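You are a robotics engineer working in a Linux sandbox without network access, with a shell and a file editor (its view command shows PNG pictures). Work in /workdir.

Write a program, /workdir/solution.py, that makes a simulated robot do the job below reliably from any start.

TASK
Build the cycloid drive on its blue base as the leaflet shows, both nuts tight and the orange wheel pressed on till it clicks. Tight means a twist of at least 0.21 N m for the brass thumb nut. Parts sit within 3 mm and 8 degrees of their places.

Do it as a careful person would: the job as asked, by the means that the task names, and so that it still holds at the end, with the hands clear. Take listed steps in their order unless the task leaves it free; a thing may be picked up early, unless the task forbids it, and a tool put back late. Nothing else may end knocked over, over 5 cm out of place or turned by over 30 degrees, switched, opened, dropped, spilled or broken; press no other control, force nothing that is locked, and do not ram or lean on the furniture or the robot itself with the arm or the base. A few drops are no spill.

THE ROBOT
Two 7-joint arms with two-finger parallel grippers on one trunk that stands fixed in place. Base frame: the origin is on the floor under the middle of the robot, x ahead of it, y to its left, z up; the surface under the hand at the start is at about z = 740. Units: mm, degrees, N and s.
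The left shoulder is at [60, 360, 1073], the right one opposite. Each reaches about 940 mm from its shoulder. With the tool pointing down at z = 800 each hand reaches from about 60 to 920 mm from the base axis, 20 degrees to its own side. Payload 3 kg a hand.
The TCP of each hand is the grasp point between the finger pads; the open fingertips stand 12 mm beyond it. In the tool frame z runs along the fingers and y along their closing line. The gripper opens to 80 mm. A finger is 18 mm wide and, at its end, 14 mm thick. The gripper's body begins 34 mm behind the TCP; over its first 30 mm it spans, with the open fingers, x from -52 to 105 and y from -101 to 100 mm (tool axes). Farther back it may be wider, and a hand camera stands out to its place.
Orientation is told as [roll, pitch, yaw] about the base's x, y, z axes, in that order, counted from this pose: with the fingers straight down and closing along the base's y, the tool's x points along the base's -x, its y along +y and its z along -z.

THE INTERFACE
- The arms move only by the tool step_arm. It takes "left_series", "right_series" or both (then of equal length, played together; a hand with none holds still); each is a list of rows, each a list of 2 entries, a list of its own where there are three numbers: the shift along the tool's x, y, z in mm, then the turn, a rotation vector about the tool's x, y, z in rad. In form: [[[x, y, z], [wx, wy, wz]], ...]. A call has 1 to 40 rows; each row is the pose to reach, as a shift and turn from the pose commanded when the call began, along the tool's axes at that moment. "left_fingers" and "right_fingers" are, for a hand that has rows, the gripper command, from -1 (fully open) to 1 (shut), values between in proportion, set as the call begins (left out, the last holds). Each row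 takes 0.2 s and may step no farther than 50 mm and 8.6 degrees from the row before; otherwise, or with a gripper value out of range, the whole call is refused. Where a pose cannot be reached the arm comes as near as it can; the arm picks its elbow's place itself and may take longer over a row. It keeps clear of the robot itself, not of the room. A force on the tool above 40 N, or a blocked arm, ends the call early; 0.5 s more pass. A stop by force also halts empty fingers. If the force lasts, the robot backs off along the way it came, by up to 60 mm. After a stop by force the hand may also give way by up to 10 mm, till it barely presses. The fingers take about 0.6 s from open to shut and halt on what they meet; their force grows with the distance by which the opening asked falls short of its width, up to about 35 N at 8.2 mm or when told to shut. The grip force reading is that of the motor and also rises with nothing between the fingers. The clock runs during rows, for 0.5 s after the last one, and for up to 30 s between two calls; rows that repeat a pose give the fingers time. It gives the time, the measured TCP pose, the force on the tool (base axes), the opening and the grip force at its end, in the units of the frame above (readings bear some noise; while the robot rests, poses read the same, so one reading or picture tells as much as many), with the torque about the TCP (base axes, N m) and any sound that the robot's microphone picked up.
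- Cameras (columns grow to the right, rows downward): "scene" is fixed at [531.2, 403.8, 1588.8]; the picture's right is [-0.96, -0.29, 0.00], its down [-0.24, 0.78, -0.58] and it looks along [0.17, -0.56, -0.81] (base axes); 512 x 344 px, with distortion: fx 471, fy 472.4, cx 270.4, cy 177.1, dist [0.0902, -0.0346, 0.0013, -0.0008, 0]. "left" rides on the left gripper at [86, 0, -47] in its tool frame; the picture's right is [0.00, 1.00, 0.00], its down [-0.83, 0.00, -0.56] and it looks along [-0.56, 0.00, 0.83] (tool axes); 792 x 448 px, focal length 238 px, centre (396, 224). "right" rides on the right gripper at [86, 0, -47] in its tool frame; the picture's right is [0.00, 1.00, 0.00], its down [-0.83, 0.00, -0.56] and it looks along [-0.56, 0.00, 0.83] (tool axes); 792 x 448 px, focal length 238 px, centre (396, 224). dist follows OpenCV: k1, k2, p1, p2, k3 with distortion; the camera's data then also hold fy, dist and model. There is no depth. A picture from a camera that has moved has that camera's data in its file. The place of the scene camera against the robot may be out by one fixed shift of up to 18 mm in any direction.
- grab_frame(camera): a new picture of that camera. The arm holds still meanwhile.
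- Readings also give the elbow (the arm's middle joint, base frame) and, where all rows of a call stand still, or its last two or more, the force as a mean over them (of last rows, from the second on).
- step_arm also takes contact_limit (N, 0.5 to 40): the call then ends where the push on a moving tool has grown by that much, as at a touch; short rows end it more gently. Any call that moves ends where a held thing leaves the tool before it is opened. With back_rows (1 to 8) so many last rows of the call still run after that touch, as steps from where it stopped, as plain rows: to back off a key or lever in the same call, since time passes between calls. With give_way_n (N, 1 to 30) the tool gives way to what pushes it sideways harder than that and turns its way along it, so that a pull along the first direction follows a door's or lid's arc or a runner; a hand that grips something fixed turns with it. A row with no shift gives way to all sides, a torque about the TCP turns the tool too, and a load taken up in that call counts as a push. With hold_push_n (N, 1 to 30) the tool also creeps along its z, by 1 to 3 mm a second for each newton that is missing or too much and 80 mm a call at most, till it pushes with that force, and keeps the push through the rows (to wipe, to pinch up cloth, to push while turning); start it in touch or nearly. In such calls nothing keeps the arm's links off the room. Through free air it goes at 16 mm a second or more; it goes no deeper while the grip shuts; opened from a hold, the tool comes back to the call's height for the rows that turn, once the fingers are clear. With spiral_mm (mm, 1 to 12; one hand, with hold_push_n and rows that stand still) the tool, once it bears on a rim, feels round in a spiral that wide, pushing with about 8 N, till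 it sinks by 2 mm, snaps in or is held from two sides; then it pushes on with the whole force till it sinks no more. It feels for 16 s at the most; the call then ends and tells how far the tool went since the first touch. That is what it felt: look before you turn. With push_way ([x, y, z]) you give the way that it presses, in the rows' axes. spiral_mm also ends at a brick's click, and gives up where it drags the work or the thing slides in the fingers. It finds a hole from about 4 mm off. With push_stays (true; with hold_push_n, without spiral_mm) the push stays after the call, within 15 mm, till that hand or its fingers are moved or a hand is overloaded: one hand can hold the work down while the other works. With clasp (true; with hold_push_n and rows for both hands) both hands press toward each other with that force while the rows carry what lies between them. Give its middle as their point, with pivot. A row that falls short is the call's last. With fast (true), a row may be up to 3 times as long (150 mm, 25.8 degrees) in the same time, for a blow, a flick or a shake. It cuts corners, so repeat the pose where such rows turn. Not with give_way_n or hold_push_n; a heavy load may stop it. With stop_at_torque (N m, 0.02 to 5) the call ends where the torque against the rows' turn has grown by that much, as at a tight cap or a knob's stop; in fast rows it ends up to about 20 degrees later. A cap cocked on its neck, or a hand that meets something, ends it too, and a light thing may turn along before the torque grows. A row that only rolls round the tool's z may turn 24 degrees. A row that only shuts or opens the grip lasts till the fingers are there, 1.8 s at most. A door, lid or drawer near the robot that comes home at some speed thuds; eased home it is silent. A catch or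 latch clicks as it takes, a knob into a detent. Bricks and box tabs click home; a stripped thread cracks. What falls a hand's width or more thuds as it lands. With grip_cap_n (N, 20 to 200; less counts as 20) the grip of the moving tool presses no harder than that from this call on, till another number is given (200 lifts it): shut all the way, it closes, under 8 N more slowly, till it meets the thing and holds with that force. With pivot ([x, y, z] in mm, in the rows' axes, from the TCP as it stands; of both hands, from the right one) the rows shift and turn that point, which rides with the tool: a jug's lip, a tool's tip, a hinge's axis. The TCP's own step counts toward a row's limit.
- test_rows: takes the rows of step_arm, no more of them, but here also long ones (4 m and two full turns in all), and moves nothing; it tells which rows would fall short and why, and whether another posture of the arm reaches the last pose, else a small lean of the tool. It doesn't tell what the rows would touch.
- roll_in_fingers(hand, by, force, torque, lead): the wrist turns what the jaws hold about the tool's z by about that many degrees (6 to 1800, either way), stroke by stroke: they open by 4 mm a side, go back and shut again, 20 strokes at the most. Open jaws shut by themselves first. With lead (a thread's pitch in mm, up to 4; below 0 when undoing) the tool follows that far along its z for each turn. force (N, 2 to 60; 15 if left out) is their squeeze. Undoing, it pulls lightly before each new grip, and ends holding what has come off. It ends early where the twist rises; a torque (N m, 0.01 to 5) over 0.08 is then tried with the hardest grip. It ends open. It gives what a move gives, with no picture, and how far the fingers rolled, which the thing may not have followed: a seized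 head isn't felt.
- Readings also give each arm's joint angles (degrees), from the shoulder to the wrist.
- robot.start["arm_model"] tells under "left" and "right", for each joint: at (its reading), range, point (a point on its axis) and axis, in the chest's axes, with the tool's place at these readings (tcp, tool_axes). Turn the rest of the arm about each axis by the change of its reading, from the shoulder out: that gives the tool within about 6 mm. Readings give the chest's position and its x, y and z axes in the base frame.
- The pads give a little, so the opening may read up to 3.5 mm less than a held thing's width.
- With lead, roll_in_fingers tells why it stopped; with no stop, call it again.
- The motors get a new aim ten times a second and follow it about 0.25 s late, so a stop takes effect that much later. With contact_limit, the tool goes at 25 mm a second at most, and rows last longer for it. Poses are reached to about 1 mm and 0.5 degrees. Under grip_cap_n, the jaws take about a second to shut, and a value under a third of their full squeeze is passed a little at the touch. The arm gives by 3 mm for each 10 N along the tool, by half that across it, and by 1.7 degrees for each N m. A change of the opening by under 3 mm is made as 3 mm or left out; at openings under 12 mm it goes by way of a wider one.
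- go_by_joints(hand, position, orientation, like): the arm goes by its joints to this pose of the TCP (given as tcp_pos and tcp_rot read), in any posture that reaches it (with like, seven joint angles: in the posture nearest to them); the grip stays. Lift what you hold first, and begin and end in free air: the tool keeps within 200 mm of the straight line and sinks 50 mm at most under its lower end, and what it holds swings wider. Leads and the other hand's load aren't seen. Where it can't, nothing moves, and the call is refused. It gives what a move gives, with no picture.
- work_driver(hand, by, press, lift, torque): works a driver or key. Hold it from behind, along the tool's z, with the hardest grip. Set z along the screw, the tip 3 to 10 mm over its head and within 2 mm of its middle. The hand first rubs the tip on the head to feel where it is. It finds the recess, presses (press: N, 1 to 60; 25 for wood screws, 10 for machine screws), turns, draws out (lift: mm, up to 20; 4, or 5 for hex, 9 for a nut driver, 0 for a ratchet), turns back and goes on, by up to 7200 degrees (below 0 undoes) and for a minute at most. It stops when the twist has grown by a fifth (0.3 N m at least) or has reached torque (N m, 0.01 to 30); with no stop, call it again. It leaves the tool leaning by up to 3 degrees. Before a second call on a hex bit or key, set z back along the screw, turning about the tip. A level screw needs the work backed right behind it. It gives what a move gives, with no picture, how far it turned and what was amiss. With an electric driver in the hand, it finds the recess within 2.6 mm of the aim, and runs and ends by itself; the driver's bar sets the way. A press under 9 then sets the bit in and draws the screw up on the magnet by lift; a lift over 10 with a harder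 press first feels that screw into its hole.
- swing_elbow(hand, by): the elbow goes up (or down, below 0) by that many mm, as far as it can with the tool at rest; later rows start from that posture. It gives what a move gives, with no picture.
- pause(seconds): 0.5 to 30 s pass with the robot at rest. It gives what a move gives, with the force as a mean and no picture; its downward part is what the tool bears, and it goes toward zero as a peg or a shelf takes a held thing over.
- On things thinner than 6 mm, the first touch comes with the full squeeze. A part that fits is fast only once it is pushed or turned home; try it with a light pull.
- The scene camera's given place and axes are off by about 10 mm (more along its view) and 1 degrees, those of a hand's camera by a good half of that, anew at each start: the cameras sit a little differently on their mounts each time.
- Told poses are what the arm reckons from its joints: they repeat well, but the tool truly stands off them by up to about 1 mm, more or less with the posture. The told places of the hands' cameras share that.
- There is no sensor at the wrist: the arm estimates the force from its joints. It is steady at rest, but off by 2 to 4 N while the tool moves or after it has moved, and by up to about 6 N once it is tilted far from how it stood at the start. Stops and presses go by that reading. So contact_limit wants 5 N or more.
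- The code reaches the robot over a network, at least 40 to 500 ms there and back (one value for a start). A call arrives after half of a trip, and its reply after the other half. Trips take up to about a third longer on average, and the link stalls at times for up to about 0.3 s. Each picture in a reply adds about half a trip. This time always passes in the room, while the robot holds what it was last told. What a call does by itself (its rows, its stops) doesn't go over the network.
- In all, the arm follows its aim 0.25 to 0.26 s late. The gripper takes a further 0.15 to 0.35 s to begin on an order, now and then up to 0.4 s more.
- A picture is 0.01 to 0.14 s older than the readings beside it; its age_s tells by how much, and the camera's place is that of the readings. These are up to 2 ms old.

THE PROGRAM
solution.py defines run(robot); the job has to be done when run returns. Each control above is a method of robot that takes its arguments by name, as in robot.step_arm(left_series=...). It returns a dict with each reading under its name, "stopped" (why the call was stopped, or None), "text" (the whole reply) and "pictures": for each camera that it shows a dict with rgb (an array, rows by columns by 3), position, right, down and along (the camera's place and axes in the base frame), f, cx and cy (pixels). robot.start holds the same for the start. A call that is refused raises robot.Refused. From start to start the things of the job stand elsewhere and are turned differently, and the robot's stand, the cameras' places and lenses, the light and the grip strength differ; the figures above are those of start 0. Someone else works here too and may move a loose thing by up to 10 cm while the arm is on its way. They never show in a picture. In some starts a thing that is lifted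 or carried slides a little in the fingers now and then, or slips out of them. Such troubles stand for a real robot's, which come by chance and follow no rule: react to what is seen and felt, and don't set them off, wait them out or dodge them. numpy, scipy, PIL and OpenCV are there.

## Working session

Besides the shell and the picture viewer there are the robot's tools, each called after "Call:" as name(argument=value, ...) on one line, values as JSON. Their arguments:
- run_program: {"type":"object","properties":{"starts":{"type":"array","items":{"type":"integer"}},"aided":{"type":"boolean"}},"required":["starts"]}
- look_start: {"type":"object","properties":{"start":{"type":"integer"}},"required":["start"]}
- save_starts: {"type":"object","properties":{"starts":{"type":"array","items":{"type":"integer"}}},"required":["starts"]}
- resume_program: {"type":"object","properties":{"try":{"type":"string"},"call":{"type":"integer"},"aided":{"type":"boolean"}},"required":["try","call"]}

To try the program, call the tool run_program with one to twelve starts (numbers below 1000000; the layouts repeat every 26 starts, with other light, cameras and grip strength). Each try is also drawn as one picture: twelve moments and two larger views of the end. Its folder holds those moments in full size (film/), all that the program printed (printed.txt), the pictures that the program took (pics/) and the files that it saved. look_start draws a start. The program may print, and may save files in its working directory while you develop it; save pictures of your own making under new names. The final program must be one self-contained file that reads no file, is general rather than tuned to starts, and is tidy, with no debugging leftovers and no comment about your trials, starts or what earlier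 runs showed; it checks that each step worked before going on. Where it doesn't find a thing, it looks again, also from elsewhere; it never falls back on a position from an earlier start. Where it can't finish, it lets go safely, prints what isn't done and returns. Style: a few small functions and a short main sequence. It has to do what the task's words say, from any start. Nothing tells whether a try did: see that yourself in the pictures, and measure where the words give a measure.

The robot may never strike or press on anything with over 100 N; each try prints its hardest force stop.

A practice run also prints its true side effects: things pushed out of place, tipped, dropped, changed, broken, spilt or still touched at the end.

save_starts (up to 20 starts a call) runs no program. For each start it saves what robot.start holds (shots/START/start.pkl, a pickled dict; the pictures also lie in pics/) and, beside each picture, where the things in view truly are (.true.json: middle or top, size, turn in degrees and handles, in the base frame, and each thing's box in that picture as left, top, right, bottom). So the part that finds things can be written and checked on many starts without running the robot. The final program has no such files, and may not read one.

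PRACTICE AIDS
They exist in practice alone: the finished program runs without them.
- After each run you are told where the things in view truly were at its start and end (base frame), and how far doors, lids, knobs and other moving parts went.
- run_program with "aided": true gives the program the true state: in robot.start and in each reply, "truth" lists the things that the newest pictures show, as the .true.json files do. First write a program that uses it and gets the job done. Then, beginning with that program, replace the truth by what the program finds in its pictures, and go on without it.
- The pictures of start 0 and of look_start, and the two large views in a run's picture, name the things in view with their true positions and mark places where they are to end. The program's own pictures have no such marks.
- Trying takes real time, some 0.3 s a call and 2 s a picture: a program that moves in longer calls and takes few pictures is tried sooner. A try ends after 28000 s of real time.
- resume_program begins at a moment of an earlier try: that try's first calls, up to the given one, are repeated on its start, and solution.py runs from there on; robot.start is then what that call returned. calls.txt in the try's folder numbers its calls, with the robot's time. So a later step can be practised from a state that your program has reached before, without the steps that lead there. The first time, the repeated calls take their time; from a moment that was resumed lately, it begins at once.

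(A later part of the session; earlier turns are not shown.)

```bash
cd /workdir && cat src/b_vision.py
```

```text
# ---------------------------------------------------------------- seeing

CAMERA_PLACE = np.array([86.0, 0.0, -47.0])
CAMERA_AXES = np.array([[0, 1, 0], [-0.8271, 0, -0.5621], [-0.5621, 0, 0.8271]]).T
TONES = {
    "light": lambda r, g, b: np.minimum(np.minimum(r, g), b),
    "dark": lambda r, g, b: -np.maximum(np.maximum(r, g), b),
    "red": lambda r, g, b: r - np.maximum(g, b),
    "green": lambda r, g, b: g - np.maximum(r, b),
    "blue": lambda r, g, b: np.minimum(g, b) - r,
    "yellow": lambda r, g, b: np.minimum(r, g) - b,
    "purple": lambda r, g, b: np.minimum(r, b) - g,
    "beige": lambda r, g, b: np.clip(r - b, 0, 0.5),
}


def sample(image, pixels):
    flat = np.asarray(pixels, np.float32).reshape(-1, 2)
    padded = np.resize(flat, (len(flat) // 1024 + 1, 1024, 2))
    values = cv2.remap(image, padded, None, cv2.INTER_LINEAR, borderMode=cv2.BORDER_REPLICATE)
    return values.reshape(-1, *image.shape[2:])[:len(flat)].reshape(pixels.shape[:-1] + image.shape[2:])


class Shot:
    """A picture of a hand's camera, with the pose of the tool that it was taken from.

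    mount is the camera's error: a shift and a turn in its own axes, and a zoom in per cent.
    """

    def __init__(self, picture, pos, rot, opening, mount):
        self.rgb = cv2.GaussianBlur(picture["rgb"].astype(np.float32), (0, 0), 0.6)
        self.focal, self.centre = picture["f"], np.array([picture["cx"], picture["cy"]])
        self.pos, self.rot, self.opening, self.mount = pos, rot, opening, mount
        self.tones = {}

    def tone(self, name):
        if name not in self.tones:
            self.tones[name] = TONES[name](*cv2.split(np.log(self.rgb + 10)))
        return self.tones[name]

    @property
    def eye(self):
        return self.pos + self.rot @ (CAMERA_PLACE + CAMERA_AXES @ self.mount[:3])

    def project(self, points):
        axes = self.rot @ CAMERA_AXES @ Rotation.from_rotvec(self.mount[3:6], degrees=True).as_matrix()
        seen = (points - self.eye) @ axes
        zoom = self.focal * (1 + self.mount[6] / 100)
        return self.centre + zoom * seen[..., :2] / np.maximum(seen[..., 2:], 1)

    def shows(self, pixels):
        return (abs(pixels - self.centre) < self.centre - 4).all(-1)


def silhouette(shot, kind, pos, rot):
    """The edge points of a thing as the camera sees them, their outward normals and their tangents."""
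    edges = kind.edges
    if kind.on_edge:
        side = np.sign((shot.eye - pos) @ rot[:, 0])
        pos, rot = pos + rot @ [-side * edges[0, 2] / 2, 0, kind.radius], rot @ spin(0, -90 * side)
    pos, back = pos[..., None, :], np.swapaxes(rot, -1, -2)
    eye = (shot.eye - pos) @ rot
    facing = ((eye[..., :2] - edges[:, :2]) * edges[:, 4:]).sum(-1) * eye[..., 2] > 0
    points = edges[:, :3] * [1, 1, 0] + np.where(facing, edges[:, 2], edges[:, 3])[..., None] * UP
    normals = np.c_[edges[:, 4:], np.zeros(len(edges))]
    return pos + points @ back, normals @ back, np.cross(UP, normals) @ back


def pad_edges(shot):
    """The same for the dark finger pads."""
    lines = [((9.13, 2, 10.17), (9.13, 7, 10.17), (0, 0, 1)), ((9.13, 9.45, 8), (9.13, 9.45, -4), (0, 1, 0)),
             ((7.5, 8.13, -5.29), (-6, 8.13, -5.29), (0, 1, 0)), ((-7.8, 1.5, -5.29), (-7.8, 6.5, -5.29), (-1, 0, 0))]
    rows = [(np.add(point, [0, shot.opening / 2, 0]) * side, np.multiply(out, side), np.subtract(b, a) * side / 10)
            for a, b, out in lines for side in ([1, 1, 1], [1, -1, 1]) for point in np.linspace(a, b, 8)]
    points, normals, tangents = np.transpose(rows, (1, 0, 2)) @ shot.rot.T
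    return shot.pos + points, normals, tangents


def across(shot, points, normals, tangents):
    """Pixels of edge points, and the unit steps that cross the edges outward in the picture."""
    pixels = shot.project(points)
    steps = (shot.project(points + 0.1 * tangents) - pixels)[:, ::-1] * [1, -1]
    steps *= np.sign(((shot.project(points + 0.1 * normals) - pixels) * steps).sum(1))[:, None]
    return pixels, steps / (np.linalg.norm(steps, axis=1, keepdims=True) + 1e-12)


def find_edges(shot, tone, contrast, edges, reach):
    """Where the edges really lie, within reach pixels: pixels, directions across, and how clearly each shows."""
    pixels, steps = across(shot, *edges)
    offsets = np.arange(-reach - 2.5, reach + 2.6, 0.25)
    lines = pixels[:, None] + offsets[:, None] * steps[:, None]
    tones, colours, offsets = sample(shot.tone(tone), lines), sample(shot.rgb, lines), offsets[5:-5]
    clear = np.clip((tones[:, :-10] - tones[:, 10:]) / contrast, 0, 1) * shot.shows(pixels)[:, None]
    slope = np.linalg.norm(colours[:, 3:-7] - colours[:, 7:-3], axis=2)
    best = np.argmax(clear * np.sqrt(slope) * np.exp(-0.5 * (offsets / reach) ** 2), 1)[:, None]
    crest = np.clip(slope - 0.6 * np.take_along_axis(slope, best, 1), 0, None) * (abs(offsets - offsets[best]) < 1.3)
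    shift = (crest * offsets).sum(1) / (crest.sum(1) + 1e-9)
    return pixels + shift[:, None] * steps, steps, np.take_along_axis(clear, best, 1)[:, 0]


def fit_edges(model, guess, spread, reaches=(3, 2, 1.5)):
    """Varies the numbers in guess, by about spread, till the model's edges lie on those in the pictures.

    model(numbers) lists (shot, tone, contrast, edges). Gives the numbers and the share of edges that fit.
    """
    guess, spread = np.array(guess, float), np.array(spread, float)
    change = np.zeros(len(guess))
    for reach in reaches:
        found = [find_edges(*part, reach) for part in model(guess + change * spread)]
        pixels, steps, clear = (np.concatenate(column) for column in zip(*found))

        def misses(change):
            now = np.concatenate([shot.project(edges[0]) for shot, _, _, edges in model(guess + change * spread)])
            return ((now - pixels) * steps).sum(1)

        def costs(change):
            miss = misses(change) / (0.25 * reach)
            return np.r_[np.sign(miss) * clear * np.sqrt(np.log1p(miss ** 2)), change]

        change = least_squares(costs, change, max_nfev=8).x
    return guess + change * spread, np.mean(clear * (abs(misses(change)) < 1.2))


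def refine(shot, thing, spread=(3, 3, 0.01, 5), reaches=(3, 2, 1.5), riders=()):
    """The thing, moved (x, y, z, yaw) to where the picture shows it and the riders, given in its own axes."""
    kind = thing.kind

    def model(x):
        rot = spin(x[3])
        return [(shot, t.kind.tone, t.kind.contrast, silhouette(shot, t.kind, x[:3] + rot @ t.pos, rot))
                for t in (Thing(kind, np.zeros(3)), *riders)]

    spread = np.multiply(spread, [1, 1, 1, kind.period > 0])
    x, score = fit_edges(model, [*thing.pos, thing.yaw], spread, reaches)
    return Thing(kind, x[:3], x[3], score)


def search(shot, thing, span, turn, finest=1.5):
    """The thing, moved to the best match within span mm and turn degrees, from coarse to fine."""
    kind, tone = thing.kind, shot.tone(thing.kind.tone)
    while span > finest:
        step = span / 5
        shifts = np.mgrid[-5:6, -5:6, 0:1].reshape(3, -1).T * step
        turn_step = np.degrees(step / kind.radius)
        tried = []
        for yaw in thing.yaw + (np.arange(-turn, turn + 1e-6, turn_step) if kind.period else np.zeros(1)):
            points, normals, _ = silhouette(shot, kind, thing.pos, spin(yaw))
            inner, outer = (shot.project(points + side * max(step, 1) * normals + shifts[:, None]) for side in (-1, 1))
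            rise = (sample(tone, inner) - sample(tone, outer)) * shot.shows(inner) / kind.contrast
            scores = np.tanh(rise).mean(1)
            tried.append(Thing(kind, thing.pos + shifts[scores.argmax()], yaw, scores.max()))
        thing = max(tried, key=lambda t: t.score)
        span, turn = 1.5 * step, 1.5 * turn_step
    return thing


def inner_tone(shot, thing):
    points, normals, _ = silhouette(shot, thing.kind, thing.pos, spin(thing.yaw))
    return np.median(sample(shot.tone(thing.kind.tone), shot.project(points - 1.2 * normals)))


def detect(shot, kind, centre, half, least=0.6):
    """All things of a kind that stand at the height of centre, within half (x, y) of it; the clearest first."""
    cell = max(1.5, kind.radius / 15)
    grid = centre + np.moveaxis(np.mgrid[-half[0]:half[0]:cell, -half[1]:half[1]:cell, 0:1][..., 0], 0, -1)
    pixels = shot.project(grid + kind.edges[:, 2:4].mean() * UP)
    tone, shown = sample(shot.tone(kind.tone), pixels), shot.shows(pixels)
    if not shown.any():
        return []
    ground = np.median(tone[shown])
    tone = np.where(shown, tone - ground, 0).astype(np.float32)
    if kind.edges[0, 2] == kind.edges[0, 3] and not kind.on_edge:
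        size = int(kind.radius / cell) + 2
        kernel = np.zeros((2 * size + 1, 2 * size + 1), np.float32)
        for side in (-1, 1):
            spots = np.round((kind.edges[:, :2] + side * kind.edges[:, 4:]) / cell).astype(int) + size
            np.add.at(kernel, tuple(spots.T), -side / len(spots))
        blobs, span = cv2.filter2D(tone, -1, kernel), 3
    else:
        if kind.on_edge:     # its bare metal is streaked light and dark
            tone = 2 * abs(tone)
        blobs = cv2.GaussianBlur(tone, (0, 0), 0.6 * min(kind.radius, 130) / cell)
        span = np.clip(0.5 * kind.radius, 11 if kind.on_edge else 7, 60)
    peaks = (blobs == cv2.dilate(blobs, np.ones((9, 9)))) & (blobs > 0.2 * kind.contrast)
    found = []
    for seed in grid[peaks][np.argsort(-blobs[peaks])][:30]:
        thing = search(shot, Thing(kind, seed), span, kind.period / 2)
        if thing.score > 0.6 * least and inner_tone(shot, thing) > ground + 0.2 * kind.contrast:
            found.append(refine(shot, thing))
    found = sorted((t for t in found if t.score > least), key=lambda t: -t.score)
    return [t for i, t in enumerate(found) if all(gap(t.pos, u.pos) > kind.radius for u in found[:i])]


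def agreed(found, least):
    """Of the things found in several pictures, those on which these agree, the best borne out first."""
    support = {t: sum(u.score * (1 - gap(t.pos, u.pos) / 20) for u in found if t.matches(u)) for t in found}
    note('agreed', *[(t, support[t]) for t in sorted(found, key=lambda t: -support[t])[:3]]) if found else None  #DBG
    return sorted((t for t in found if support[t] > least), key=lambda t: -support[t])


def cam_yaw(shot, cam):
    """The way from the cam's hole to its middle, or None if the hole doesn't show."""
    hole = search(shot, Thing(CAM_HOLE, cam.pos), 1.6, 180)
    hole = refine(shot, hole, (0.5, 0.5, 0.01, 20), (2, 1.5))
    way = cam.pos - hole.at(-THROW)
    return bearing(way) if hole.score > 0.7 and abs(np.linalg.norm(way) - THROW) < 1.2 else None


def hole_shows(shot, centre, rot, radius):
    """How much darker than its surround a hole about the z axis of rot shows."""
    rings = centre + radius * np.reshape([0.6, 1.6], (2, 1, 1)) * heading(np.arange(0.0, 360, 15)) @ rot.T
    inside, around = np.median(sample(shot.tone("dark"), shot.project(rings)), axis=1)
    return np.tanh(inside - around)


def nut_lie(shot, nut):
    """The nut as it lies: upright, upturned or on its edge. Its outline and the place of its dark hole tell."""

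    def merit(thing):
        hole, rot = thing.at(z=15), spin(0)
        if thing.kind is FALLEN[NUT]:
            collar_shows = (shot.eye - thing.pos) @ heading(thing.yaw) > 0
            hole, rot = thing.at(10 if collar_shows else -5, 0, 13.7), spin(thing.yaw, 90)
        believed = thing.kind is nut.kind and abs(wrap(thing.yaw - nut.yaw)) < 90
        return thing.score + 0.5 * hole_shows(shot, hole, rot, 3.2) + 0.1 * believed + 0.04 * (thing.kind is NUT)

    lies = [refine(shot, search(shot, replace(nut, kind=form), 15, 90)) for form in forms(NUT)]
    lies.append(replace(lies[1], yaw=lies[1].yaw + 180))
    note('lie', *[(t, merit(t)) for t in lies])  #DBG
    return max(lies, key=merit)


def rim_scores(shot, kind, poses, reach):
    """For each pose (middle, yaw, tilt) of a rim, how plainly it shows within reach mm."""
    points, normals, _ = silhouette(shot, kind, poses[:, :3], spin(*poses[:, 3:].T))
    inner, outer = (shot.project(points + side * reach * normals) for side in (-1, 1))
    rise = (sample(shot.tone(kind.tone), inner) - sample(shot.tone(kind.tone), outer)) * shot.shows(inner)
    return np.tanh(rise / kind.contrast).mean(1)


def find_rim(shots, kind, places):
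    """The middle and the axes of a rim at one of these places, at any tilt, and how plainly it shows.

    The hole tells which side of it is the underside.
    """
    views = [(shot, shot.project(places)) for shot in shots]
    votes = sum(np.sign(sample(shot.tone(kind.tone), pixels) - 0.35) * shot.shows(pixels) for shot, pixels in views)
    rng = np.random.default_rng(0)
    poses = np.c_[rng.choice(places[votes >= min(votes.max(), 2)], 20000), rng.uniform(0, [360, 90], (20000, 2))]
    for reach in (8, 6, 5, 4, 3, 2, 1.5, 1.5):
        scores = np.array([rim_scores(shot, kind, poses, reach) for shot in shots])
        best = np.argsort(-scores.sum(0))[:100]
        middle, rot, scores = poses[best[0], :3], spin(*poses[best[0], 3:]), scores[:, best[0]]
        poses = np.repeat(poses[best], 30, 0) + reach * rng.normal(0, [0.4, 0.4, 0.4, 1.5, 1], (3000, 5))
    upward = 0
    for shot, score in zip(shots, scores):
        facing = (shot.eye - middle) @ rot[:, 2] / np.linalg.norm(shot.eye - middle)
        hole = hole_shows(shot, middle + np.sign(facing) * kind.edges[0, 3] * rot[:, 2], rot, kind.bore)
        note('  hole', facing, hole, score)  #DBG
        upward += facing * score * (0.2 - hole)
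    return middle, rot @ spin(0, 180 * (upward < 0)), np.sort(scores)[-2:].mean()


def pin_tips(shots, middle, rot):
    """Points near the tips of an upturned hub's pins, which show lighter than what is beside them."""
    pins = HOLE_CIRCLE * heading(np.arange(0.0, 360, 2))
    points = middle + (pins[:, None] - np.arange(9.5, 20)[:, None] * UP) @ rot.T
    light = sum(sample(shot.tone("light"), shot.project(points)).mean(1) for shot in shots).reshape(5, -1).sum(0)
    first = np.argmax(sum(weight * np.roll(light, k) for k, weight in ((-5, -1), (-1, 1), (1, 1), (5, -1))))
    return middle + (pins[first::len(light)] - 15.5 * UP) @ rot.T


def find_tumbled(shots, part, tray, centre, half):
    """The hub or the wheel as it lies on the tray, within half (x, y) of centre."""
    floor = tray.pos[2]
    places = np.r_[centre[:2], floor] + np.mgrid[-half[0]:half[0]:4, -half[1]:half[1]:4, 6:110:4].reshape(3, -1).T
    middle, rot, score = find_rim(shots, forms(part)[1], places)
    top, tilt = rot[:, 2], np.degrees(np.arccos(rot[2, 2]))
    note('rim', middle, tilt, score)  #DBG
    if tilt < 12:
        return Thing(part, np.r_[middle[:2], floor], 0, score)
    form, hold = (TUMBLED_WHEEL, middle) if part is WHEEL else (LEANING_HUB, middle + 21 * top)
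    if part is HUB and tilt > 105:
        form, hold = UPTURNED_HUB, max(pin_tips(shots, middle, rot), key=lambda pin: pin[2] - 0.2 * gap(pin, tray.pos))
        top = top + (hold - middle) / 200     # lying level, it is to be tipped so that this pin goes up
    return Thing(form, np.r_[hold[:2], max(hold[2], floor + 14.5) - form.grip], bearing(-top), score, tilt)


def pin_scores(shot, hub, yaws):
    """For each yaw of the hub, how plainly the sides of its bright pins show under the flange."""
    axes = hub.pos + HOLE_CIRCLE * heading(yaws[:, None] + 72.0 * np.arange(5))
    points = axes[:, :, None] + np.arange(2.0, 17)[:, None] * UP
    sight = shot.eye - points
    under = points + sight * ((hub.pos[2] + 19 - points[..., 2:]) / sight[..., 2:]) - hub.pos
    open_view = np.linalg.norm(under[..., :2], axis=-1, keepdims=True) > 35
    side = np.cross(UP, sight)
    side /= np.linalg.norm(side, axis=-1, keepdims=True)
    steps = []
    for way in (-side, side):
        inner, outer = (np.log(sample(shot.rgb, shot.project(points + r * way)) + 10) for r in (2.4, 3.6))
        steps.append(np.linalg.norm(((inner - outer) * open_view).sum(2), axis=-1))
    scores = np.sqrt(steps[0] * steps[1]).sum(1) / (open_view.sum((1, 2, 3)) + 4)
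    return scores / scores.mean()


def rough_mount(shot):
    """The camera's shift on its mount, from where it shows the finger pads."""
    points, normals, _ = pad_edges(shot)
    shifts = np.mgrid[-16:16:0.8, -16:16:0.8, -22:22:1.5].reshape(3, -1).T
    moved = points - (shifts @ (shot.rot @ CAMERA_AXES).T)[:, None]
    inner, outer = (sample(shot.tone("dark"), shot.project(moved + side * normals)) for side in (-1, 1))
    return shot.mount + np.r_[shifts[np.tanh((inner - outer) / 0.5).mean(1).argmax()], np.zeros(4)]


def fit_mount(shots, base, base_spread):
    """The camera's mount and the base, fitted together to the pads and the plate in several pictures."""

    def model(x):
        parts = []
        for k, shot in enumerate(shots):
            shot.mount = x[:7]
            place = x[7:10] + x[11 + 3 * k:14 + 3 * k]
            parts += [(shot, "dark", 0.7, pad_edges(shot)),
                      (shot, BASE.tone, BASE.contrast, silhouette(shot, BASE, place, spin(x[10])))]
        return parts

    guess = np.r_[shots[0].mount, base.pos, base.yaw, np.zeros(3 * len(shots))]
    spread = np.r_[[5, 5, 5, 1, 1, 1, 0.3], base_spread, np.full(3 * len(shots), 0.1)]
    x, score = fit_edges(model, guess, spread, (8, 5, 3, 2, 1.5))
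    return x[:7], Thing(BASE, x[7:10], x[10], score)


def find_tray(shots, base):
    """The tray that the base stands on: sought in the first picture, then fitted to all of them."""
    seeds = [Thing(TRAY, base.at(x, y, -STAND), base.yaw) for x in range(-100, 101, 50) for y in range(-150, 151, 50)]
    tray = max((search(shots[0], seed, 30, 4, 10) for seed in seeds), key=lambda t: t.score)

    def model(x):
        return [(shot, TRAY.tone, TRAY.contrast, silhouette(shot, TRAY, x[:3], spin(x[3]))) for shot in shots]

    x, _ = fit_edges(model, [*tray.pos, tray.yaw], (4, 4, 0.01, 1), (5, 3, 2))
    return Thing(TRAY, x[:3], x[3], tray.score)
```

```bash
cd /workdir && cat src/c_arm.py
```

```text
# ---------------------------------------------------------------- the arms

DOWN = np.diag([-1.0, 1.0, -1.0])
TRAVEL = TABLE + 162     # at this height a held part clears all that stands on the tray
REACH = 714              # from the shoulder to the wrist
YAW_STEP = 4
YAWS = np.arange(-300.0, 300, YAW_STEP)


class Slipped(Exception):
    """The part is not in the fingers, or not as it should be."""


class Arm:
    """One arm. Its tool's attitude is a yaw and a pitch about the closing line (see spin)."""

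    def __init__(self, robot, side):
        self.robot, self.side, self.sign = robot, side, 1 if side == "left" else -1
        self.shoulder = np.array([60.0, 360 * self.sign, 1073])
        self.reply, self.mount, self.held = robot.start, np.zeros(7), None
        self.calibrated = self.parked = self.clicked = False
        self.aim, self.aim_rot, self.yaw, self.pitch = self.pos, self.rot, self.read_yaw(), -self.read("tcp_rot")[1]

    def read(self, name):
        return self.reply[f"{self.side}_{name}"]

    @property
    def pos(self):
        return np.array(self.read("tcp_pos"), float)

    @property
    def rot(self):
        return Rotation.from_euler("xyz", self.read("tcp_rot"), degrees=True).as_matrix() @ DOWN

    def read_yaw(self):
        middle = np.mean(self.yaw_range(self.pos))
        return middle + wrap(self.read("tcp_rot")[2] - middle)

    def yaw_range(self, pos):
        return bearing(pos - self.shoulder) - 50 * self.sign + np.array([-153, 153])

    def stretch(self, pos, yaw=0.0, pitch=0.0):
        """How far the wrist is from the shoulder with the tool at this pose, for one or more yaws."""
        axis = np.sin(np.radians(pitch)) * heading(yaw) - np.cos(np.radians(pitch)) * UP
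        wrist = pos - 207 * axis - self.shoulder
        return np.hypot((wrist * axis).sum(-1), np.linalg.norm(np.cross(wrist, axis), axis=-1) - 88)

    def send(self, rows, opening=None, **limits):
        if opening is not None:
            limits[f"{self.side}_fingers"] = float(np.clip(1 - opening / 40, -1, 1))
        self.reply = self.robot.step_arm(**{f"{self.side}_series": rows}, **limits)
        self.clicked |= bool(re.search("^heard.*(snap|click)", self.reply["text"], re.MULTILINE))
        self.parked = False
        note_call(self, len(rows), limits)  #DBG

    def move(self, pos=None, yaw=None, pitch=None, step=45, turn=20, rest=0, opening=None, **limits):
        """Goes straight to a pose, drawn in where that is out of reach. Tells whether it got there unstopped."""
        start = np.r_[self.aim, self.yaw, self.pitch]
        goal = np.r_[self.aim if pos is None else pos, self.yaw if yaw is None else yaw,
                     self.pitch if pitch is None else pitch]
        angle = np.hypot(*(goal - start)[3:])
        count = int(min(np.ceil(max(np.linalg.norm((goal - start)[:3]) / step, angle / turn, 1)), 40 - rest))
        rows, rotvec = [], np.zeros(3)
        for pose in np.linspace(start, goal, count + 1)[1:]:
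            pos, rot = pose[:3], spin(*pose[3:]) @ DOWN
            pos = pos - max(self.stretch(pos, *pose[3:]) - REACH - 2, 0) * heading(bearing(pos - self.shoulder))
            before, rotvec = rotvec, Rotation.from_matrix(self.aim_rot.T @ rot).as_rotvec()
            if before @ rotvec < -0.2:
                rotvec = rotvec * (1 - 2 * np.pi / np.linalg.norm(rotvec))
            rows.append([((pos - self.aim) @ self.aim_rot).tolist(), rotvec.tolist()])
        if angle / count > 7 or step > 45:
            limits["fast"] = True
        self.send(rows + rows[-1:] * rest, opening, **limits)
        arrived = not self.reply["stopped"] and "out of reach" not in self.reply["text"]
        self.aim, self.aim_rot, self.yaw, self.pitch = pos, rot, goal[3], goal[4]
        if not arrived or "hold_push_n" in limits:
            self.aim = self.pos
        if not arrived and angle > 0:
            self.aim_rot, self.yaw, self.pitch = self.rot, self.read_yaw(), -self.read("tcp_rot")[1]
        if arrived and rest and not limits.keys() - {"fast", f"{self.side}_fingers"}:
            self.learn_aim()
        if self.held and self.read("opening") < self.held.kind.width - 5:
            raise Slipped(f"the {self.held.kind.name} left the fingers")
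        return arrived

    def learn_aim(self):
        """At rest in free air the readings tell where the arm's own aim lies, save for some sticking."""
        miss = self.pos - self.aim
        self.aim = self.aim + miss * (0.8 if np.linalg.norm(miss) > 1.2 else 0.4)
        self.aim_rot = Rotation.from_matrix([self.aim_rot, self.rot]).mean([0.6, 0.4]).as_matrix()

    def rise(self, height=TRAVEL, step=40, rest=0):
        if self.aim[2] < height - 3:
            self.move(np.r_[self.aim[:2], height], step=step, rest=rest)

    def travel(self, pos, yaw, pitch=0.0, height=TRAVEL, rest=0, opening=None):
        """Goes up, then across to above pos."""
        self.rise()
        goal = np.r_[pos[:2], height]
        for _ in range(2):
            if self.move(goal, yaw, pitch, 35 if self.held else 60, rest=rest, opening=opening):
                return
        raise Trouble(f"the {self.side} arm is held up on its way")

    def park(self):
        if not self.parked:
            self.travel(self.shoulder + [440, 70 * self.sign, 0], 0, height=TRAVEL + 90)
            self.parked = True

    def fingers(self, opening):
        self.send([[[0, 0, 0], [0, 0, 0]]], opening)

    def press(self, force, rows=3, **limits):
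        """Bears straight down with this force, and gives the height that the tool came to."""
        way = (-UP @ self.aim_rot).tolist()
        self.send([[[0, 0, 0], [0, 0, 0]]] * rows, hold_push_n=force, push_way=way, **limits)
        self.aim = self.pos
        return self.pos[2]

    def look(self):
        picture = self.robot.grab_frame(camera=self.side)["pictures"][self.side]
        note_shot(self)  #DBG
        return Shot(picture, self.pos, self.rot, self.read("opening"), self.mount)

    def look_from(self, pos, yaw, height=TRAVEL):
        self.travel(pos, yaw, height=height, rest=3, opening=80)
        return self.look()

    def take(self, thing):
        """Shuts the fingers on a thing and keeps its place in them, in axes that turn with the tool's yaw."""
        self.fingers(0)
        if not -0.5 < thing.kind.width - self.read("opening") < 2.2 + 0.03 * thing.kind.width:
            raise Slipped(f"the fingers did not shut on the {thing.kind.name}")
        yaw = self.read_yaw()
        self.held = Thing(thing.kind, (thing.pos - self.pos) @ spin(yaw) * [1, 0, 1], thing.yaw - yaw)

    def carried(self):
        """The held thing, where the arm reckons it to be."""
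        yaw = self.read_yaw()
        return Thing(self.held.kind, self.pos + spin(yaw) @ self.held.pos, self.held.yaw + yaw)

    def release(self, width):
        self.held = None
        self.fingers(width + 8)


# ---------------------------------------------------------------- choosing a grasp

def hand_points(opening):
    """Points on the outside of the hand (tool axes), each with the extra nearness that it is allowed from above."""

    def slab(xs, ys, z, allowed=0):
        return [(x, y, z, allowed) for x in xs for y in ys]

    points = []
    for z, outside in ((12, 14.5), (-5, 14.5), (-15, 21), (-25, 27)):
        ys = opening / 2 + np.linspace(0, outside, 4)
        points += slab((-9, 0, 9), np.r_[ys, -ys], z, 4)
    along = np.linspace(-102, 102, 27)
    points += slab((-17, -6, 6, 17), along, -34) + slab((-28, 28), along, -52) + slab((-32, 32), along, -100)
    points += slab((-53, -41, -29), along[11:16], -41) + slab((-53,), along[11:16], -85)
    points += slab((40, 50, 60), (-8, 0, 8), -60) + slab((72, 82, 92, 102), along[10:17], -46)
    return np.array(points + slab((112,), along[10:17], -60) + slab((112,), along[10:17], -90))


def clearance(points, allowed, columns, tray):
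    """For each set of hand points, the least room to the columns, the tray's rim and what stands around it."""
    x, y, z = np.moveaxis((points - tray.pos) @ spin(tray.yaw), -1, 0)
    rim = np.maximum(np.minimum(TRAY_HALF[0] - abs(x), TRAY_HALF[1] - abs(y)) - 7, z - RIM)
    bins = np.maximum(TRAY_HALF[1] + 14 - abs(y), z - np.where(y > 0, 47, 37))
    leaflet = np.maximum(TRAY_HALF[0] + 22 + 0.45 * z - x, y - 260)
    room = np.min([rim, bins, leaflet, z + allowed], axis=0)
    for column_x, column_y, top, radius in columns:
        beside = np.hypot(points[..., 0] - column_x, points[..., 1] - column_y) - radius - 1.5
        room = np.minimum(room, np.maximum(beside, points[..., 2] + allowed - top))
    return room.min(-1)


def grip_height(kind, pitch):
    return kind.grip + 9 * abs(np.sin(np.radians(pitch))) - 12 * (1 - np.cos(np.radians(pitch)))


def pose_costs(arm, thing, yaws, pitch, columns, tray):
    """For each yaw, what speaks against holding the thing where it is; infinite without the least room."""
    least = 0.3 if thing.pos[2] > tray.pos[2] + STAND / 2 else 2.0
    pos = thing.pos + grip_height(thing.kind, pitch) * UP
    low, high = arm.yaw_range(pos)
    stretch = arm.stretch(pos, yaws, pitch)
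    reached = (low <= yaws) & (yaws <= high) & (stretch <= REACH)
    room = np.zeros(len(yaws))
    if reached.any():
        hand = hand_points(thing.kind.width + 10)
        points = pos + np.array([hand[:, :3] @ (spin(yaw, pitch) @ DOWN).T for yaw in yaws[reached]])
        near = [c for c in columns + thing.columns()[1:] if gap(c, pos) < 150 + c[3]]
        room[reached] = clearance(points, hand[:, 3], near, tray)
    return np.where(room > least, 1.5 * np.maximum(6 - room, 0) ** 2 + 0.5 * np.maximum(stretch - 700, 0), np.inf)


@dataclass
class Move:
    cost: float
    arm: Arm
    thing: Thing
    goal: Thing
    pitch: float
    pick_yaw: float
    place_yaw: float
    lift: float = 0       # how much higher than usual the fingers take hold
    tip: float = 0        # the change of pitch on the way, which tips the thing over


def grasp_yaws(thing, tip):
    """The yaws at which a thing may be taken: a fallen one about square to its axis.

    A nut, hub or wheel is tipped so that its top comes up; a roller that is only moved may be taken by its ends too.
    """
    if thing.kind not in FALLEN.values() and not thing.kind.bore:
        return YAWS
    sided, roller = thing.kind is FALLEN[NUT] or thing.kind.bore, thing.kind is FALLEN[ROLLER]
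    period = 360 if sided and tip else 90 if roller and not tip else 180
    slack = 7 / max(np.sin(np.radians(thing.tilt)), 0.2) if thing.kind.bore else 7 if sided else 14
    return YAWS[abs(wrap(YAWS - thing.yaw - 180 * (tip > 0), period)) < slack]


def plan_move(arm, thing, goal, pitches, columns, tray, key=0, liked_yaw=0, tip=0):
    """The best way for an arm to carry a thing to its goal, or None."""
    picks = grasp_yaws(thing, tip) - (wrap(goal.yaw - thing.yaw, YAW_STEP) if key else 0)
    turns = YAWS - picks[:, None]
    misfit = abs(wrap(thing.yaw + turns - goal.yaw, key)) > 1 if key else np.zeros(turns.shape, bool)
    best = None
    for pitch in pitches:
        if best and best.cost < abs(pitch):
            break
        costs = pose_costs(arm, replace(goal, kind=thing.kind), YAWS, pitch + tip, columns, tray)
        if thing.kind is HUB:     # its pins show only once it is lifted, so it may need up to half a key's turn more
            costs = maximum_filter1d(costs, key // YAW_STEP + 1)
        costs += 0.04 * abs(YAWS - liked_yaw) + abs(pitch)
        if np.isfinite(costs.min()):
            costs = costs + pose_costs(arm, thing, picks, pitch, columns, tray)[:, None]
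            costs += 0.02 * (abs(turns) + abs(picks - arm.yaw)[:, None])
            costs[misfit] = np.inf
            i, j = np.unravel_index(costs.argmin(), costs.shape)
            if costs[i, j] < (best.cost if best else np.inf):
                best = Move(costs[i, j], arm, thing, goal, pitch, picks[i], YAWS[j], tip=tip)
    return best
```

```bash
cd /workdir && sed -n 1,290p src/d_job.py
```

```text
# ---------------------------------------------------------------- the bench

SURVEY = [(-55, -160, 0), (-55, 160, 0), (-110, 0, 0), (60, -150, 70), (30, 150, -60), (60, -150, 170), (30, 150, 170)]


class Bench:
    """The two arms, and what they know of the tray and of the things on it."""

    def __init__(self, robot):
        self.left, self.right = Arm(robot, "left"), Arm(robot, "right")
        self.base = self.tray = self.rests = self.last_pick = None
        self.loose = []       # things on the tray
        self.built = []       # things on the base, in the base's own axes

    def arm(self, arm):
        """Makes way for this arm."""
        (self.left if arm is self.right else self.right).park()
        return arm

    def find_base(self):
        """Finds the base from high up, and gives the picture that showed it."""
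        arm = self.arm(self.right)
        for y in (-180, 20, -380):
            shot = arm.look_from(np.array([640.0, y]), 0, TRAVEL + 100)
            shot.mount = arm.mount = rough_mount(shot)
            for base in detect(shot, BASE, np.array([760, y, TABLE + 6 + STAND]), (200, 260), 0.5):
                self.base = replace(base, yaw=wrap(base.yaw, 180))
                return shot
        raise Trouble("the base is not to be seen")

    def look_round_base(self):
        return [self.right.look_from(self.base.pos - 15 * heading(yaw), yaw) for yaw in (0, -70, 70, 160)]

    def calibrate(self, arm, shots):
        """Finds how the arm's camera sits on the hand, from pictures of the base."""
        first = not self.right.calibrated
        shots[0].mount = rough_mount(shots[0])
        if first:
            self.base = refine(shots[0], search(shots[0], self.base, 12, 3))
        arm.mount, base = fit_mount(shots, self.base, (4, 4, 4, 2) if first else (0.3, 0.3, 0.2, 0.1))
        note('mount', arm.side, arm.mount, base)  #DBG
        if base.score < 0.4:
            raise Trouble(f"the {arm.side} camera does not show the fingers and the base plainly")
        if first:
            self.base = base
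        arm.calibrated = True

    def prepare(self):
        overview, shots = self.find_base(), self.look_round_base()
        self.calibrate(self.right, shots)
        overview.mount = self.right.mount
        self.tray = find_tray([overview] + shots, self.base)
        note('kit', self.base, self.tray)  #DBG
        if self.tray.score < 0.5:
            raise Trouble("the tray is not to be seen")
        self.survey(PARTS)
        self.rests = next((replace(t, pos=t.pos - 8 * UP) for t in self.loose if t.kind is BRIDGE), None)

    def in_place(self, thing):
        """A thing given in the base's axes, in those of the robot."""
        return Thing(thing.kind, self.base.at(*thing.pos), self.base.yaw + thing.yaw)

    def columns(self, but=None):
        """All that a hand must keep clear of, as rows of (x, y, top, radius)."""
        plate = [(0, side * y, 0, radius) for side in (-1, 1) for y, radius in ((0, 57), (28, 40), (50, 25), (70, 12))]
        foot = [(x, y, 8 - STAND, 20) for x in (-43, -14, 14, 43) for y in (-67, -40, 40, 67)]
        pins = [(*PIN_CIRCLE * heading(60.0 * k)[:2], 16, 4) for k in range(6)]
        posts = [(0, -POST_SPAN, 43, 3), (0, POST_SPAN, 43, 3), (0, 0, 23, 4)]
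        things = [t for t in self.loose if t is not but] + [self.in_place(t) for t in self.built]
        things += [self.rests] if self.rests else []
        base = [[*self.base.at(x, y, top), radius] for x, y, top, radius in plate + foot + pins + posts]
        return base + [column for thing in things for column in thing.columns()]

    def missing(self, kind):
        return kind.count - sum(t.kind is kind for t in self.built)

    def on_tray(self, shot, kind, least):
        """The things of a kind that a picture shows on the tray, save those that would lie behind the base."""
        around = [self.base.at(x, y, z) for x, y in BASE.edges[::4, :2] for z in (-STAND, 0, 30 * bool(self.built))]
        screen = cv2.convexHull(shot.project(np.array(around)).astype(np.float32))
        things = [t for z in {0, kind.rest} for t in detect(shot, kind, self.tray.at(z=z), TRAY_HALF + 20, least)]
        things.sort(key=lambda t: -t.score)
        pixels = [tuple(shot.project(t.at(z=kind.middle)).tolist()) for t in things]
        return [t for t, pixel in zip(things, pixels) if cv2.pointPolygonTest(screen, pixel, False) <= 0]

    def spot(self, shot):
        """Adds the things that a picture shows on the tray to those known. Tells whether any of them was new."""
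        seen = [t for t in self.loose if t.kind not in PARTS]
        for kind in filter(self.missing, PARTS):
            for thing in self.on_tray(shot, kind, kind.sure):
                if not thing.overlaps(seen):
                    seen.append(thing)
        new = [t for t in seen if not any(u.kind is t.kind and gap(u.pos, t.pos) < 8 for u in self.loose)]
        note('new', *new) if new else None  #DBG
        self.loose += new
        return bool(new)

    def spot_faint(self, shots, kind):
        """Adds the things of a kind, fallen or not, that no one picture shows plainly but on which several agree."""
        for form in filter(None, (FALLEN.get(kind), kind)):
            for thing in agreed([t for shot in shots for t in self.on_tray(shot, form, form.sure - 0.15)], form.sure):
                if self.unseen(kind) and not thing.overlaps(self.loose):
                    note('faint', thing)  #DBG
                    self.loose.append(thing)
        if kind in (HUB, WHEEL) and self.unseen(kind):
            thing = find_tumbled(shots, kind, self.tray, self.tray.pos, TRAY_HALF + 30)
            note('faint', thing, thing.tilt)  #DBG
            self.loose += [thing] if thing.tilt and thing.score > 0.3 else []

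    def find_dropped(self, kind):
        """A thing of this kind that lies anywhere on the base and doesn't belong there, or None."""
        shots = self.look_round_base()
        self.see_base(shots[0])
        mounted = [self.in_place(t) for t in self.built if t.kind is kind]
        found = [t for shot, form, z in product(shots, filter(None, (kind, FALLEN.get(kind))), range(0, 54, 3))
                 for t in detect(shot, form, self.base.at(z=z), (90, 90), 0.5) if not t.overlaps(mounted)]
        return next(iter(agreed(found, 1.2)), None)

    def unseen(self, kind):
        return sum(t.kind in forms(kind) for t in self.loose) < self.missing(kind)

    def survey(self, kinds):
        """Looks the tray over anew, from as many sides as it takes to find all things of these kinds."""
        arm = self.arm(self.right)
        self.loose, shots = [], []
        for x, y, yaw in SURVEY:
            shots.append(arm.look_from(self.tray.at(x, y), yaw))
            self.spot(shots[-1])
            if len(shots) > 1 and not any(map(self.unseen, kinds)):
                return
        for kind in filter(self.unseen, kinds):
            self.spot_faint(shots, kind)

    def see_base(self, shot):
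        """Follows the base, which stands loose on the tray. Tells whether the picture showed it."""
        rollers = [t for t in self.built if t.kind is ROLLER]
        base = refine(shot, self.base, (3, 3, 0.15, 2), (5, 3, 2, 1.5), rollers)
        if base.score < 0.42:
            moved = [replace(t, yaw=base.yaw + wrap(t.yaw - base.yaw, 180))
                     for t in detect(shot, BASE, self.base.pos, (170, 170), 0.3)]
            base = max([base] + [refine(shot, t, riders=rollers) for t in moved], key=lambda t: t.score)
        note('base', base, base.pos - self.base.pos)  #DBG
        if base.score > 0.33:
            self.base = replace(base, pos=np.r_[base.pos[:2], 0.7 * self.base.pos[2] + 0.3 * base.pos[2]])
        return base.score > 0.33

    def free_spots(self, thing, yaw):
        """Clear places on the tray in the right arm's easy reach: the nearest first, for a fallen thing the widest."""
        columns, least = np.array(self.columns(thing)), thing.kind.radius + 22
        spots = []
        for x, y in product(*(np.arange(least - half, half - least, 16) for half in TRAY_HALF)):
            pos = self.tray.at(x, y)
            room = min(*(TRAY_HALF - np.abs([x, y]) + 1), gap(pos, self.base.pos) - 85,
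                       *(np.linalg.norm(columns[:, :2] - pos[:2], axis=1) - columns[:, 3]))
            if room > least and self.right.stretch(pos) < REACH - 20:
                spots.append((gap(pos, thing.pos) if thing.kind in PARTS else -room, Thing(thing.kind, pos, yaw)))
        return [spot for _, spot in sorted(spots, key=lambda pair: pair[0])]

    def plan_seating(self, thing, seat, columns):
        liked_yaw = 100 if thing.kind is NUT else 0
        pitches = (0, 8, -8, 16, -16) if thing.kind in (ROLLER, SPACER) else (0, 8, -8)
        return plan_move(self.right, thing, seat, pitches, columns, self.tray, thing.kind.key, liked_yaw)

    def plan_relay(self, thing, seat, columns, lift=0, tip=0):
        """A move that sets a thing down again, where the right hand can take it to its seat."""

        def strain(arm, thing, pitch, yaws=YAWS):
            return pose_costs(arm, thing, yaws, pitch, columns, self.tray).min()

        raised = replace(thing, pos=thing.pos + lift * UP)
        tip = np.clip(tip, -thing.tilt, thing.tilt) if thing.kind.bore else tip
        ways = [(strain(arm, raised, pitch, grasp_yaws(thing, tip)) + abs(pitch) + 6 * (arm is self.left), arm, pitch)
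                for arm in (self.right, self.left) for pitch in range(-48, 49, 4) if abs(pitch + tip) <= 48]
        spots, lies = self.free_spots(thing, seat.yaw), forms(seat.kind)
        result = thing.kind if thing.kind.bore else lies[lies.index(thing.kind) - bool(tip)]
        for _, arm, pitch in sorted((way for way in ways if np.isfinite(way[0])), key=lambda way: way[0])[:6]:
            for spot in spots:
                if strain(arm, spot, pitch + tip) < 4 and strain(self.right, spot, 0) < 1:
                    move = plan_move(arm, raised, replace(spot, kind=result), [pitch], columns, self.tray,
                                     key=360 * (thing.kind in (CAM, FALLEN[NUT]) and not tip), tip=tip)
                    if move and self.plan_seating(replace(spot, kind=seat.kind), seat, columns):
                        return replace(move, thing=thing, lift=lift)
        return None

    def relays(self, form):
        """The planners for moving a thing about on the tray, the best liked first."""
        if form in PARTS:
            ways = {}, {"lift": max(RIM + 14.5 - form.grip, 0)}
        else:
            tip = 80 if form is TUMBLED_WHEEL else 66 if form.bore else 72
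            ways = {"tip": tip}, {"tip": -tip}, {"lift": 0 if form.bore else max(form.middle - 7, 2)}
        return [partial(self.plan_relay, **way) for way in ways]

    def plan(self, seat):
        """The next move that brings a thing to the seat, or nearer to it."""
        for form in forms(seat.kind):
            planners = [self.plan_seating] * (form is seat.kind) + self.relays(form)
            things = sorted((t for t in self.loose if t.kind is form), key=lambda t: self.right.stretch(t.pos))
            for planner, thing in product(planners, things):
                move = planner(thing, seat, self.columns(thing))
                if move:
                    return move
        return None


# ---------------------------------------------------------------- handling

def hover(bench, move):
    """Brings the open fingers over the thing."""
    arm, thing = bench.arm(move.arm), move.thing
    if not arm.calibrated:
        views = (bench.base.at(-90, 170), -30), (bench.base.at(-60, 150), -70)
        bench.calibrate(arm, [arm.look_from(*view) for view in views])
    arm.travel(thing.pos, move.pick_yaw, move.pitch, opening=thing.kind.width + 10)
    arm.move(thing.at(z=thing.kind.grip + 62), rest=2)


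def examine(bench, move):
    """Hovers over the thing. Gives a picture, and the thing as it shows from near."""
    arm, thing, kind = move.arm, move.thing, move.thing.kind
    hover(bench, move)
    if kind.bore:
        yaws = np.mean(arm.yaw_range(thing.pos)) + [-100, 0, 100]
        shots = [arm.look_from(thing.pos + 20 * heading(yaw), yaw) for yaw in yaws]
        hover(bench, move)
        return shots[1], find_tumbled(shots, HUB if kind in forms(HUB) else WHEEL, bench.tray, thing.pos, (100, 100))
    if kind is FALLEN[NUT] or kind.on_edge:     # the way of its axis shows from above, a bearing's from before
        shot = arm.look_from(thing.pos + (-30 if kind.on_edge else 75) * heading(move.pick_yaw), move.pick_yaw)
        hover(bench, move)
    else:
        shot = arm.look()
    seen = nut_lie(shot, thing) if kind in forms(NUT) else refine(shot, search(shot, thing, 6, 4))
    if kind is CAM:
        seen.yaw = cam_yaw(shot, seen)
    note('wheel hole', hole_shows(shot, seen.at(z=14), spin(0), TUMBLED_WHEEL.bore)) if kind is WHEEL else None  #DBG
    if kind is WHEEL and hole_shows(shot, seen.at(z=14), spin(0), TUMBLED_WHEEL.bore) > 0.2:
        seen.kind = TUMBLED_WHEEL
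    return shot, seen


def look_closely(bench, move):
    """Finds the thing anew, and leaves the hand over it. Tells whether the move is still good."""
    thing = move.thing
    shot, seen = examine(bench, move)
    note('close', seen, seen.pos - thing.pos, seen.tilt)  #DBG
    if seen.score < 0.4 or seen.yaw is None:
        bench.loose.remove(thing)
        bench.spot(shot)
        return False
    turned = thing.kind in (CAM, FALLEN[NUT]) and abs(wrap(seen.yaw - thing.yaw)) > 6
    tipped = spin(seen.yaw, seen.tilt)[:, 2] @ spin(thing.yaw, thing.tilt)[:, 2] < 0.99
    same = seen.kind is thing.kind and gap(seen.pos, thing.pos) < 10 and not turned and not tipped
    thing.kind, thing.pos, thing.yaw, thing.tilt = seen.kind, seen.pos, seen.yaw, seen.tilt
    return not bench.spot(shot) and same


def pick(bench, move):
    """Takes the thing that the hand hovers over, and lifts it."""
    arm, thing = move.arm, move.thing
    grasp = thing.at(z=grip_height(thing.kind, move.pitch) + move.lift)
    arm.move(grasp + (thing.kind.columns[0][2] - thing.kind.grip + 18) * UP, step=25, rest=2)
    bench.loose.remove(thing)
    if not arm.move(grasp, step=5, rest=1, contact_limit=9) and arm.pos[2] > grasp[2] + 4:
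        raise Slipped(f"something is in the way at the {thing.kind.name}")
    arm.take(thing)
    bench.last_pick = move
    if thing.kind is HUB:
        arm.rise(arm.aim[2] + 40, 20, rest=1)
        find_hub_pins(arm, arm.look())
    arm.rise(step=30)


def find_hub_pins(arm, shot):
    yaws = np.arange(0, 72, 0.5)
    hub = arm.carried()
    scores = pin_scores(shot, hub, yaws)
    arm.held.yaw += yaws[scores.argmax()] - hub.yaw
    note('pins', yaws[scores.argmax()], scores.max())  #DBG


def check_hold(arm, shot):
    """Corrects the held thing's place in the fingers, should it have slid."""
    thing = arm.carried()
    seen = max((refine(shot, replace(thing, pos=thing.pos + slide * UP), (0.2, 0.2, 3, 3))
                for slide in (0, -3, -6, -9)), key=lambda t: t.score)
    note('hold', seen, (seen.pos - thing.pos) @ spin(arm.yaw), seen.yaw - thing.yaw)  #DBG
    if seen.score > 0.4 and seen.pos[2] < thing.pos[2] - 1.5:
        arm.held.pos[2] += seen.pos[2] - thing.pos[2]
    if seen.score > 0.4 and thing.kind.period:
        arm.held.yaw += seen.yaw - thing.yaw
```

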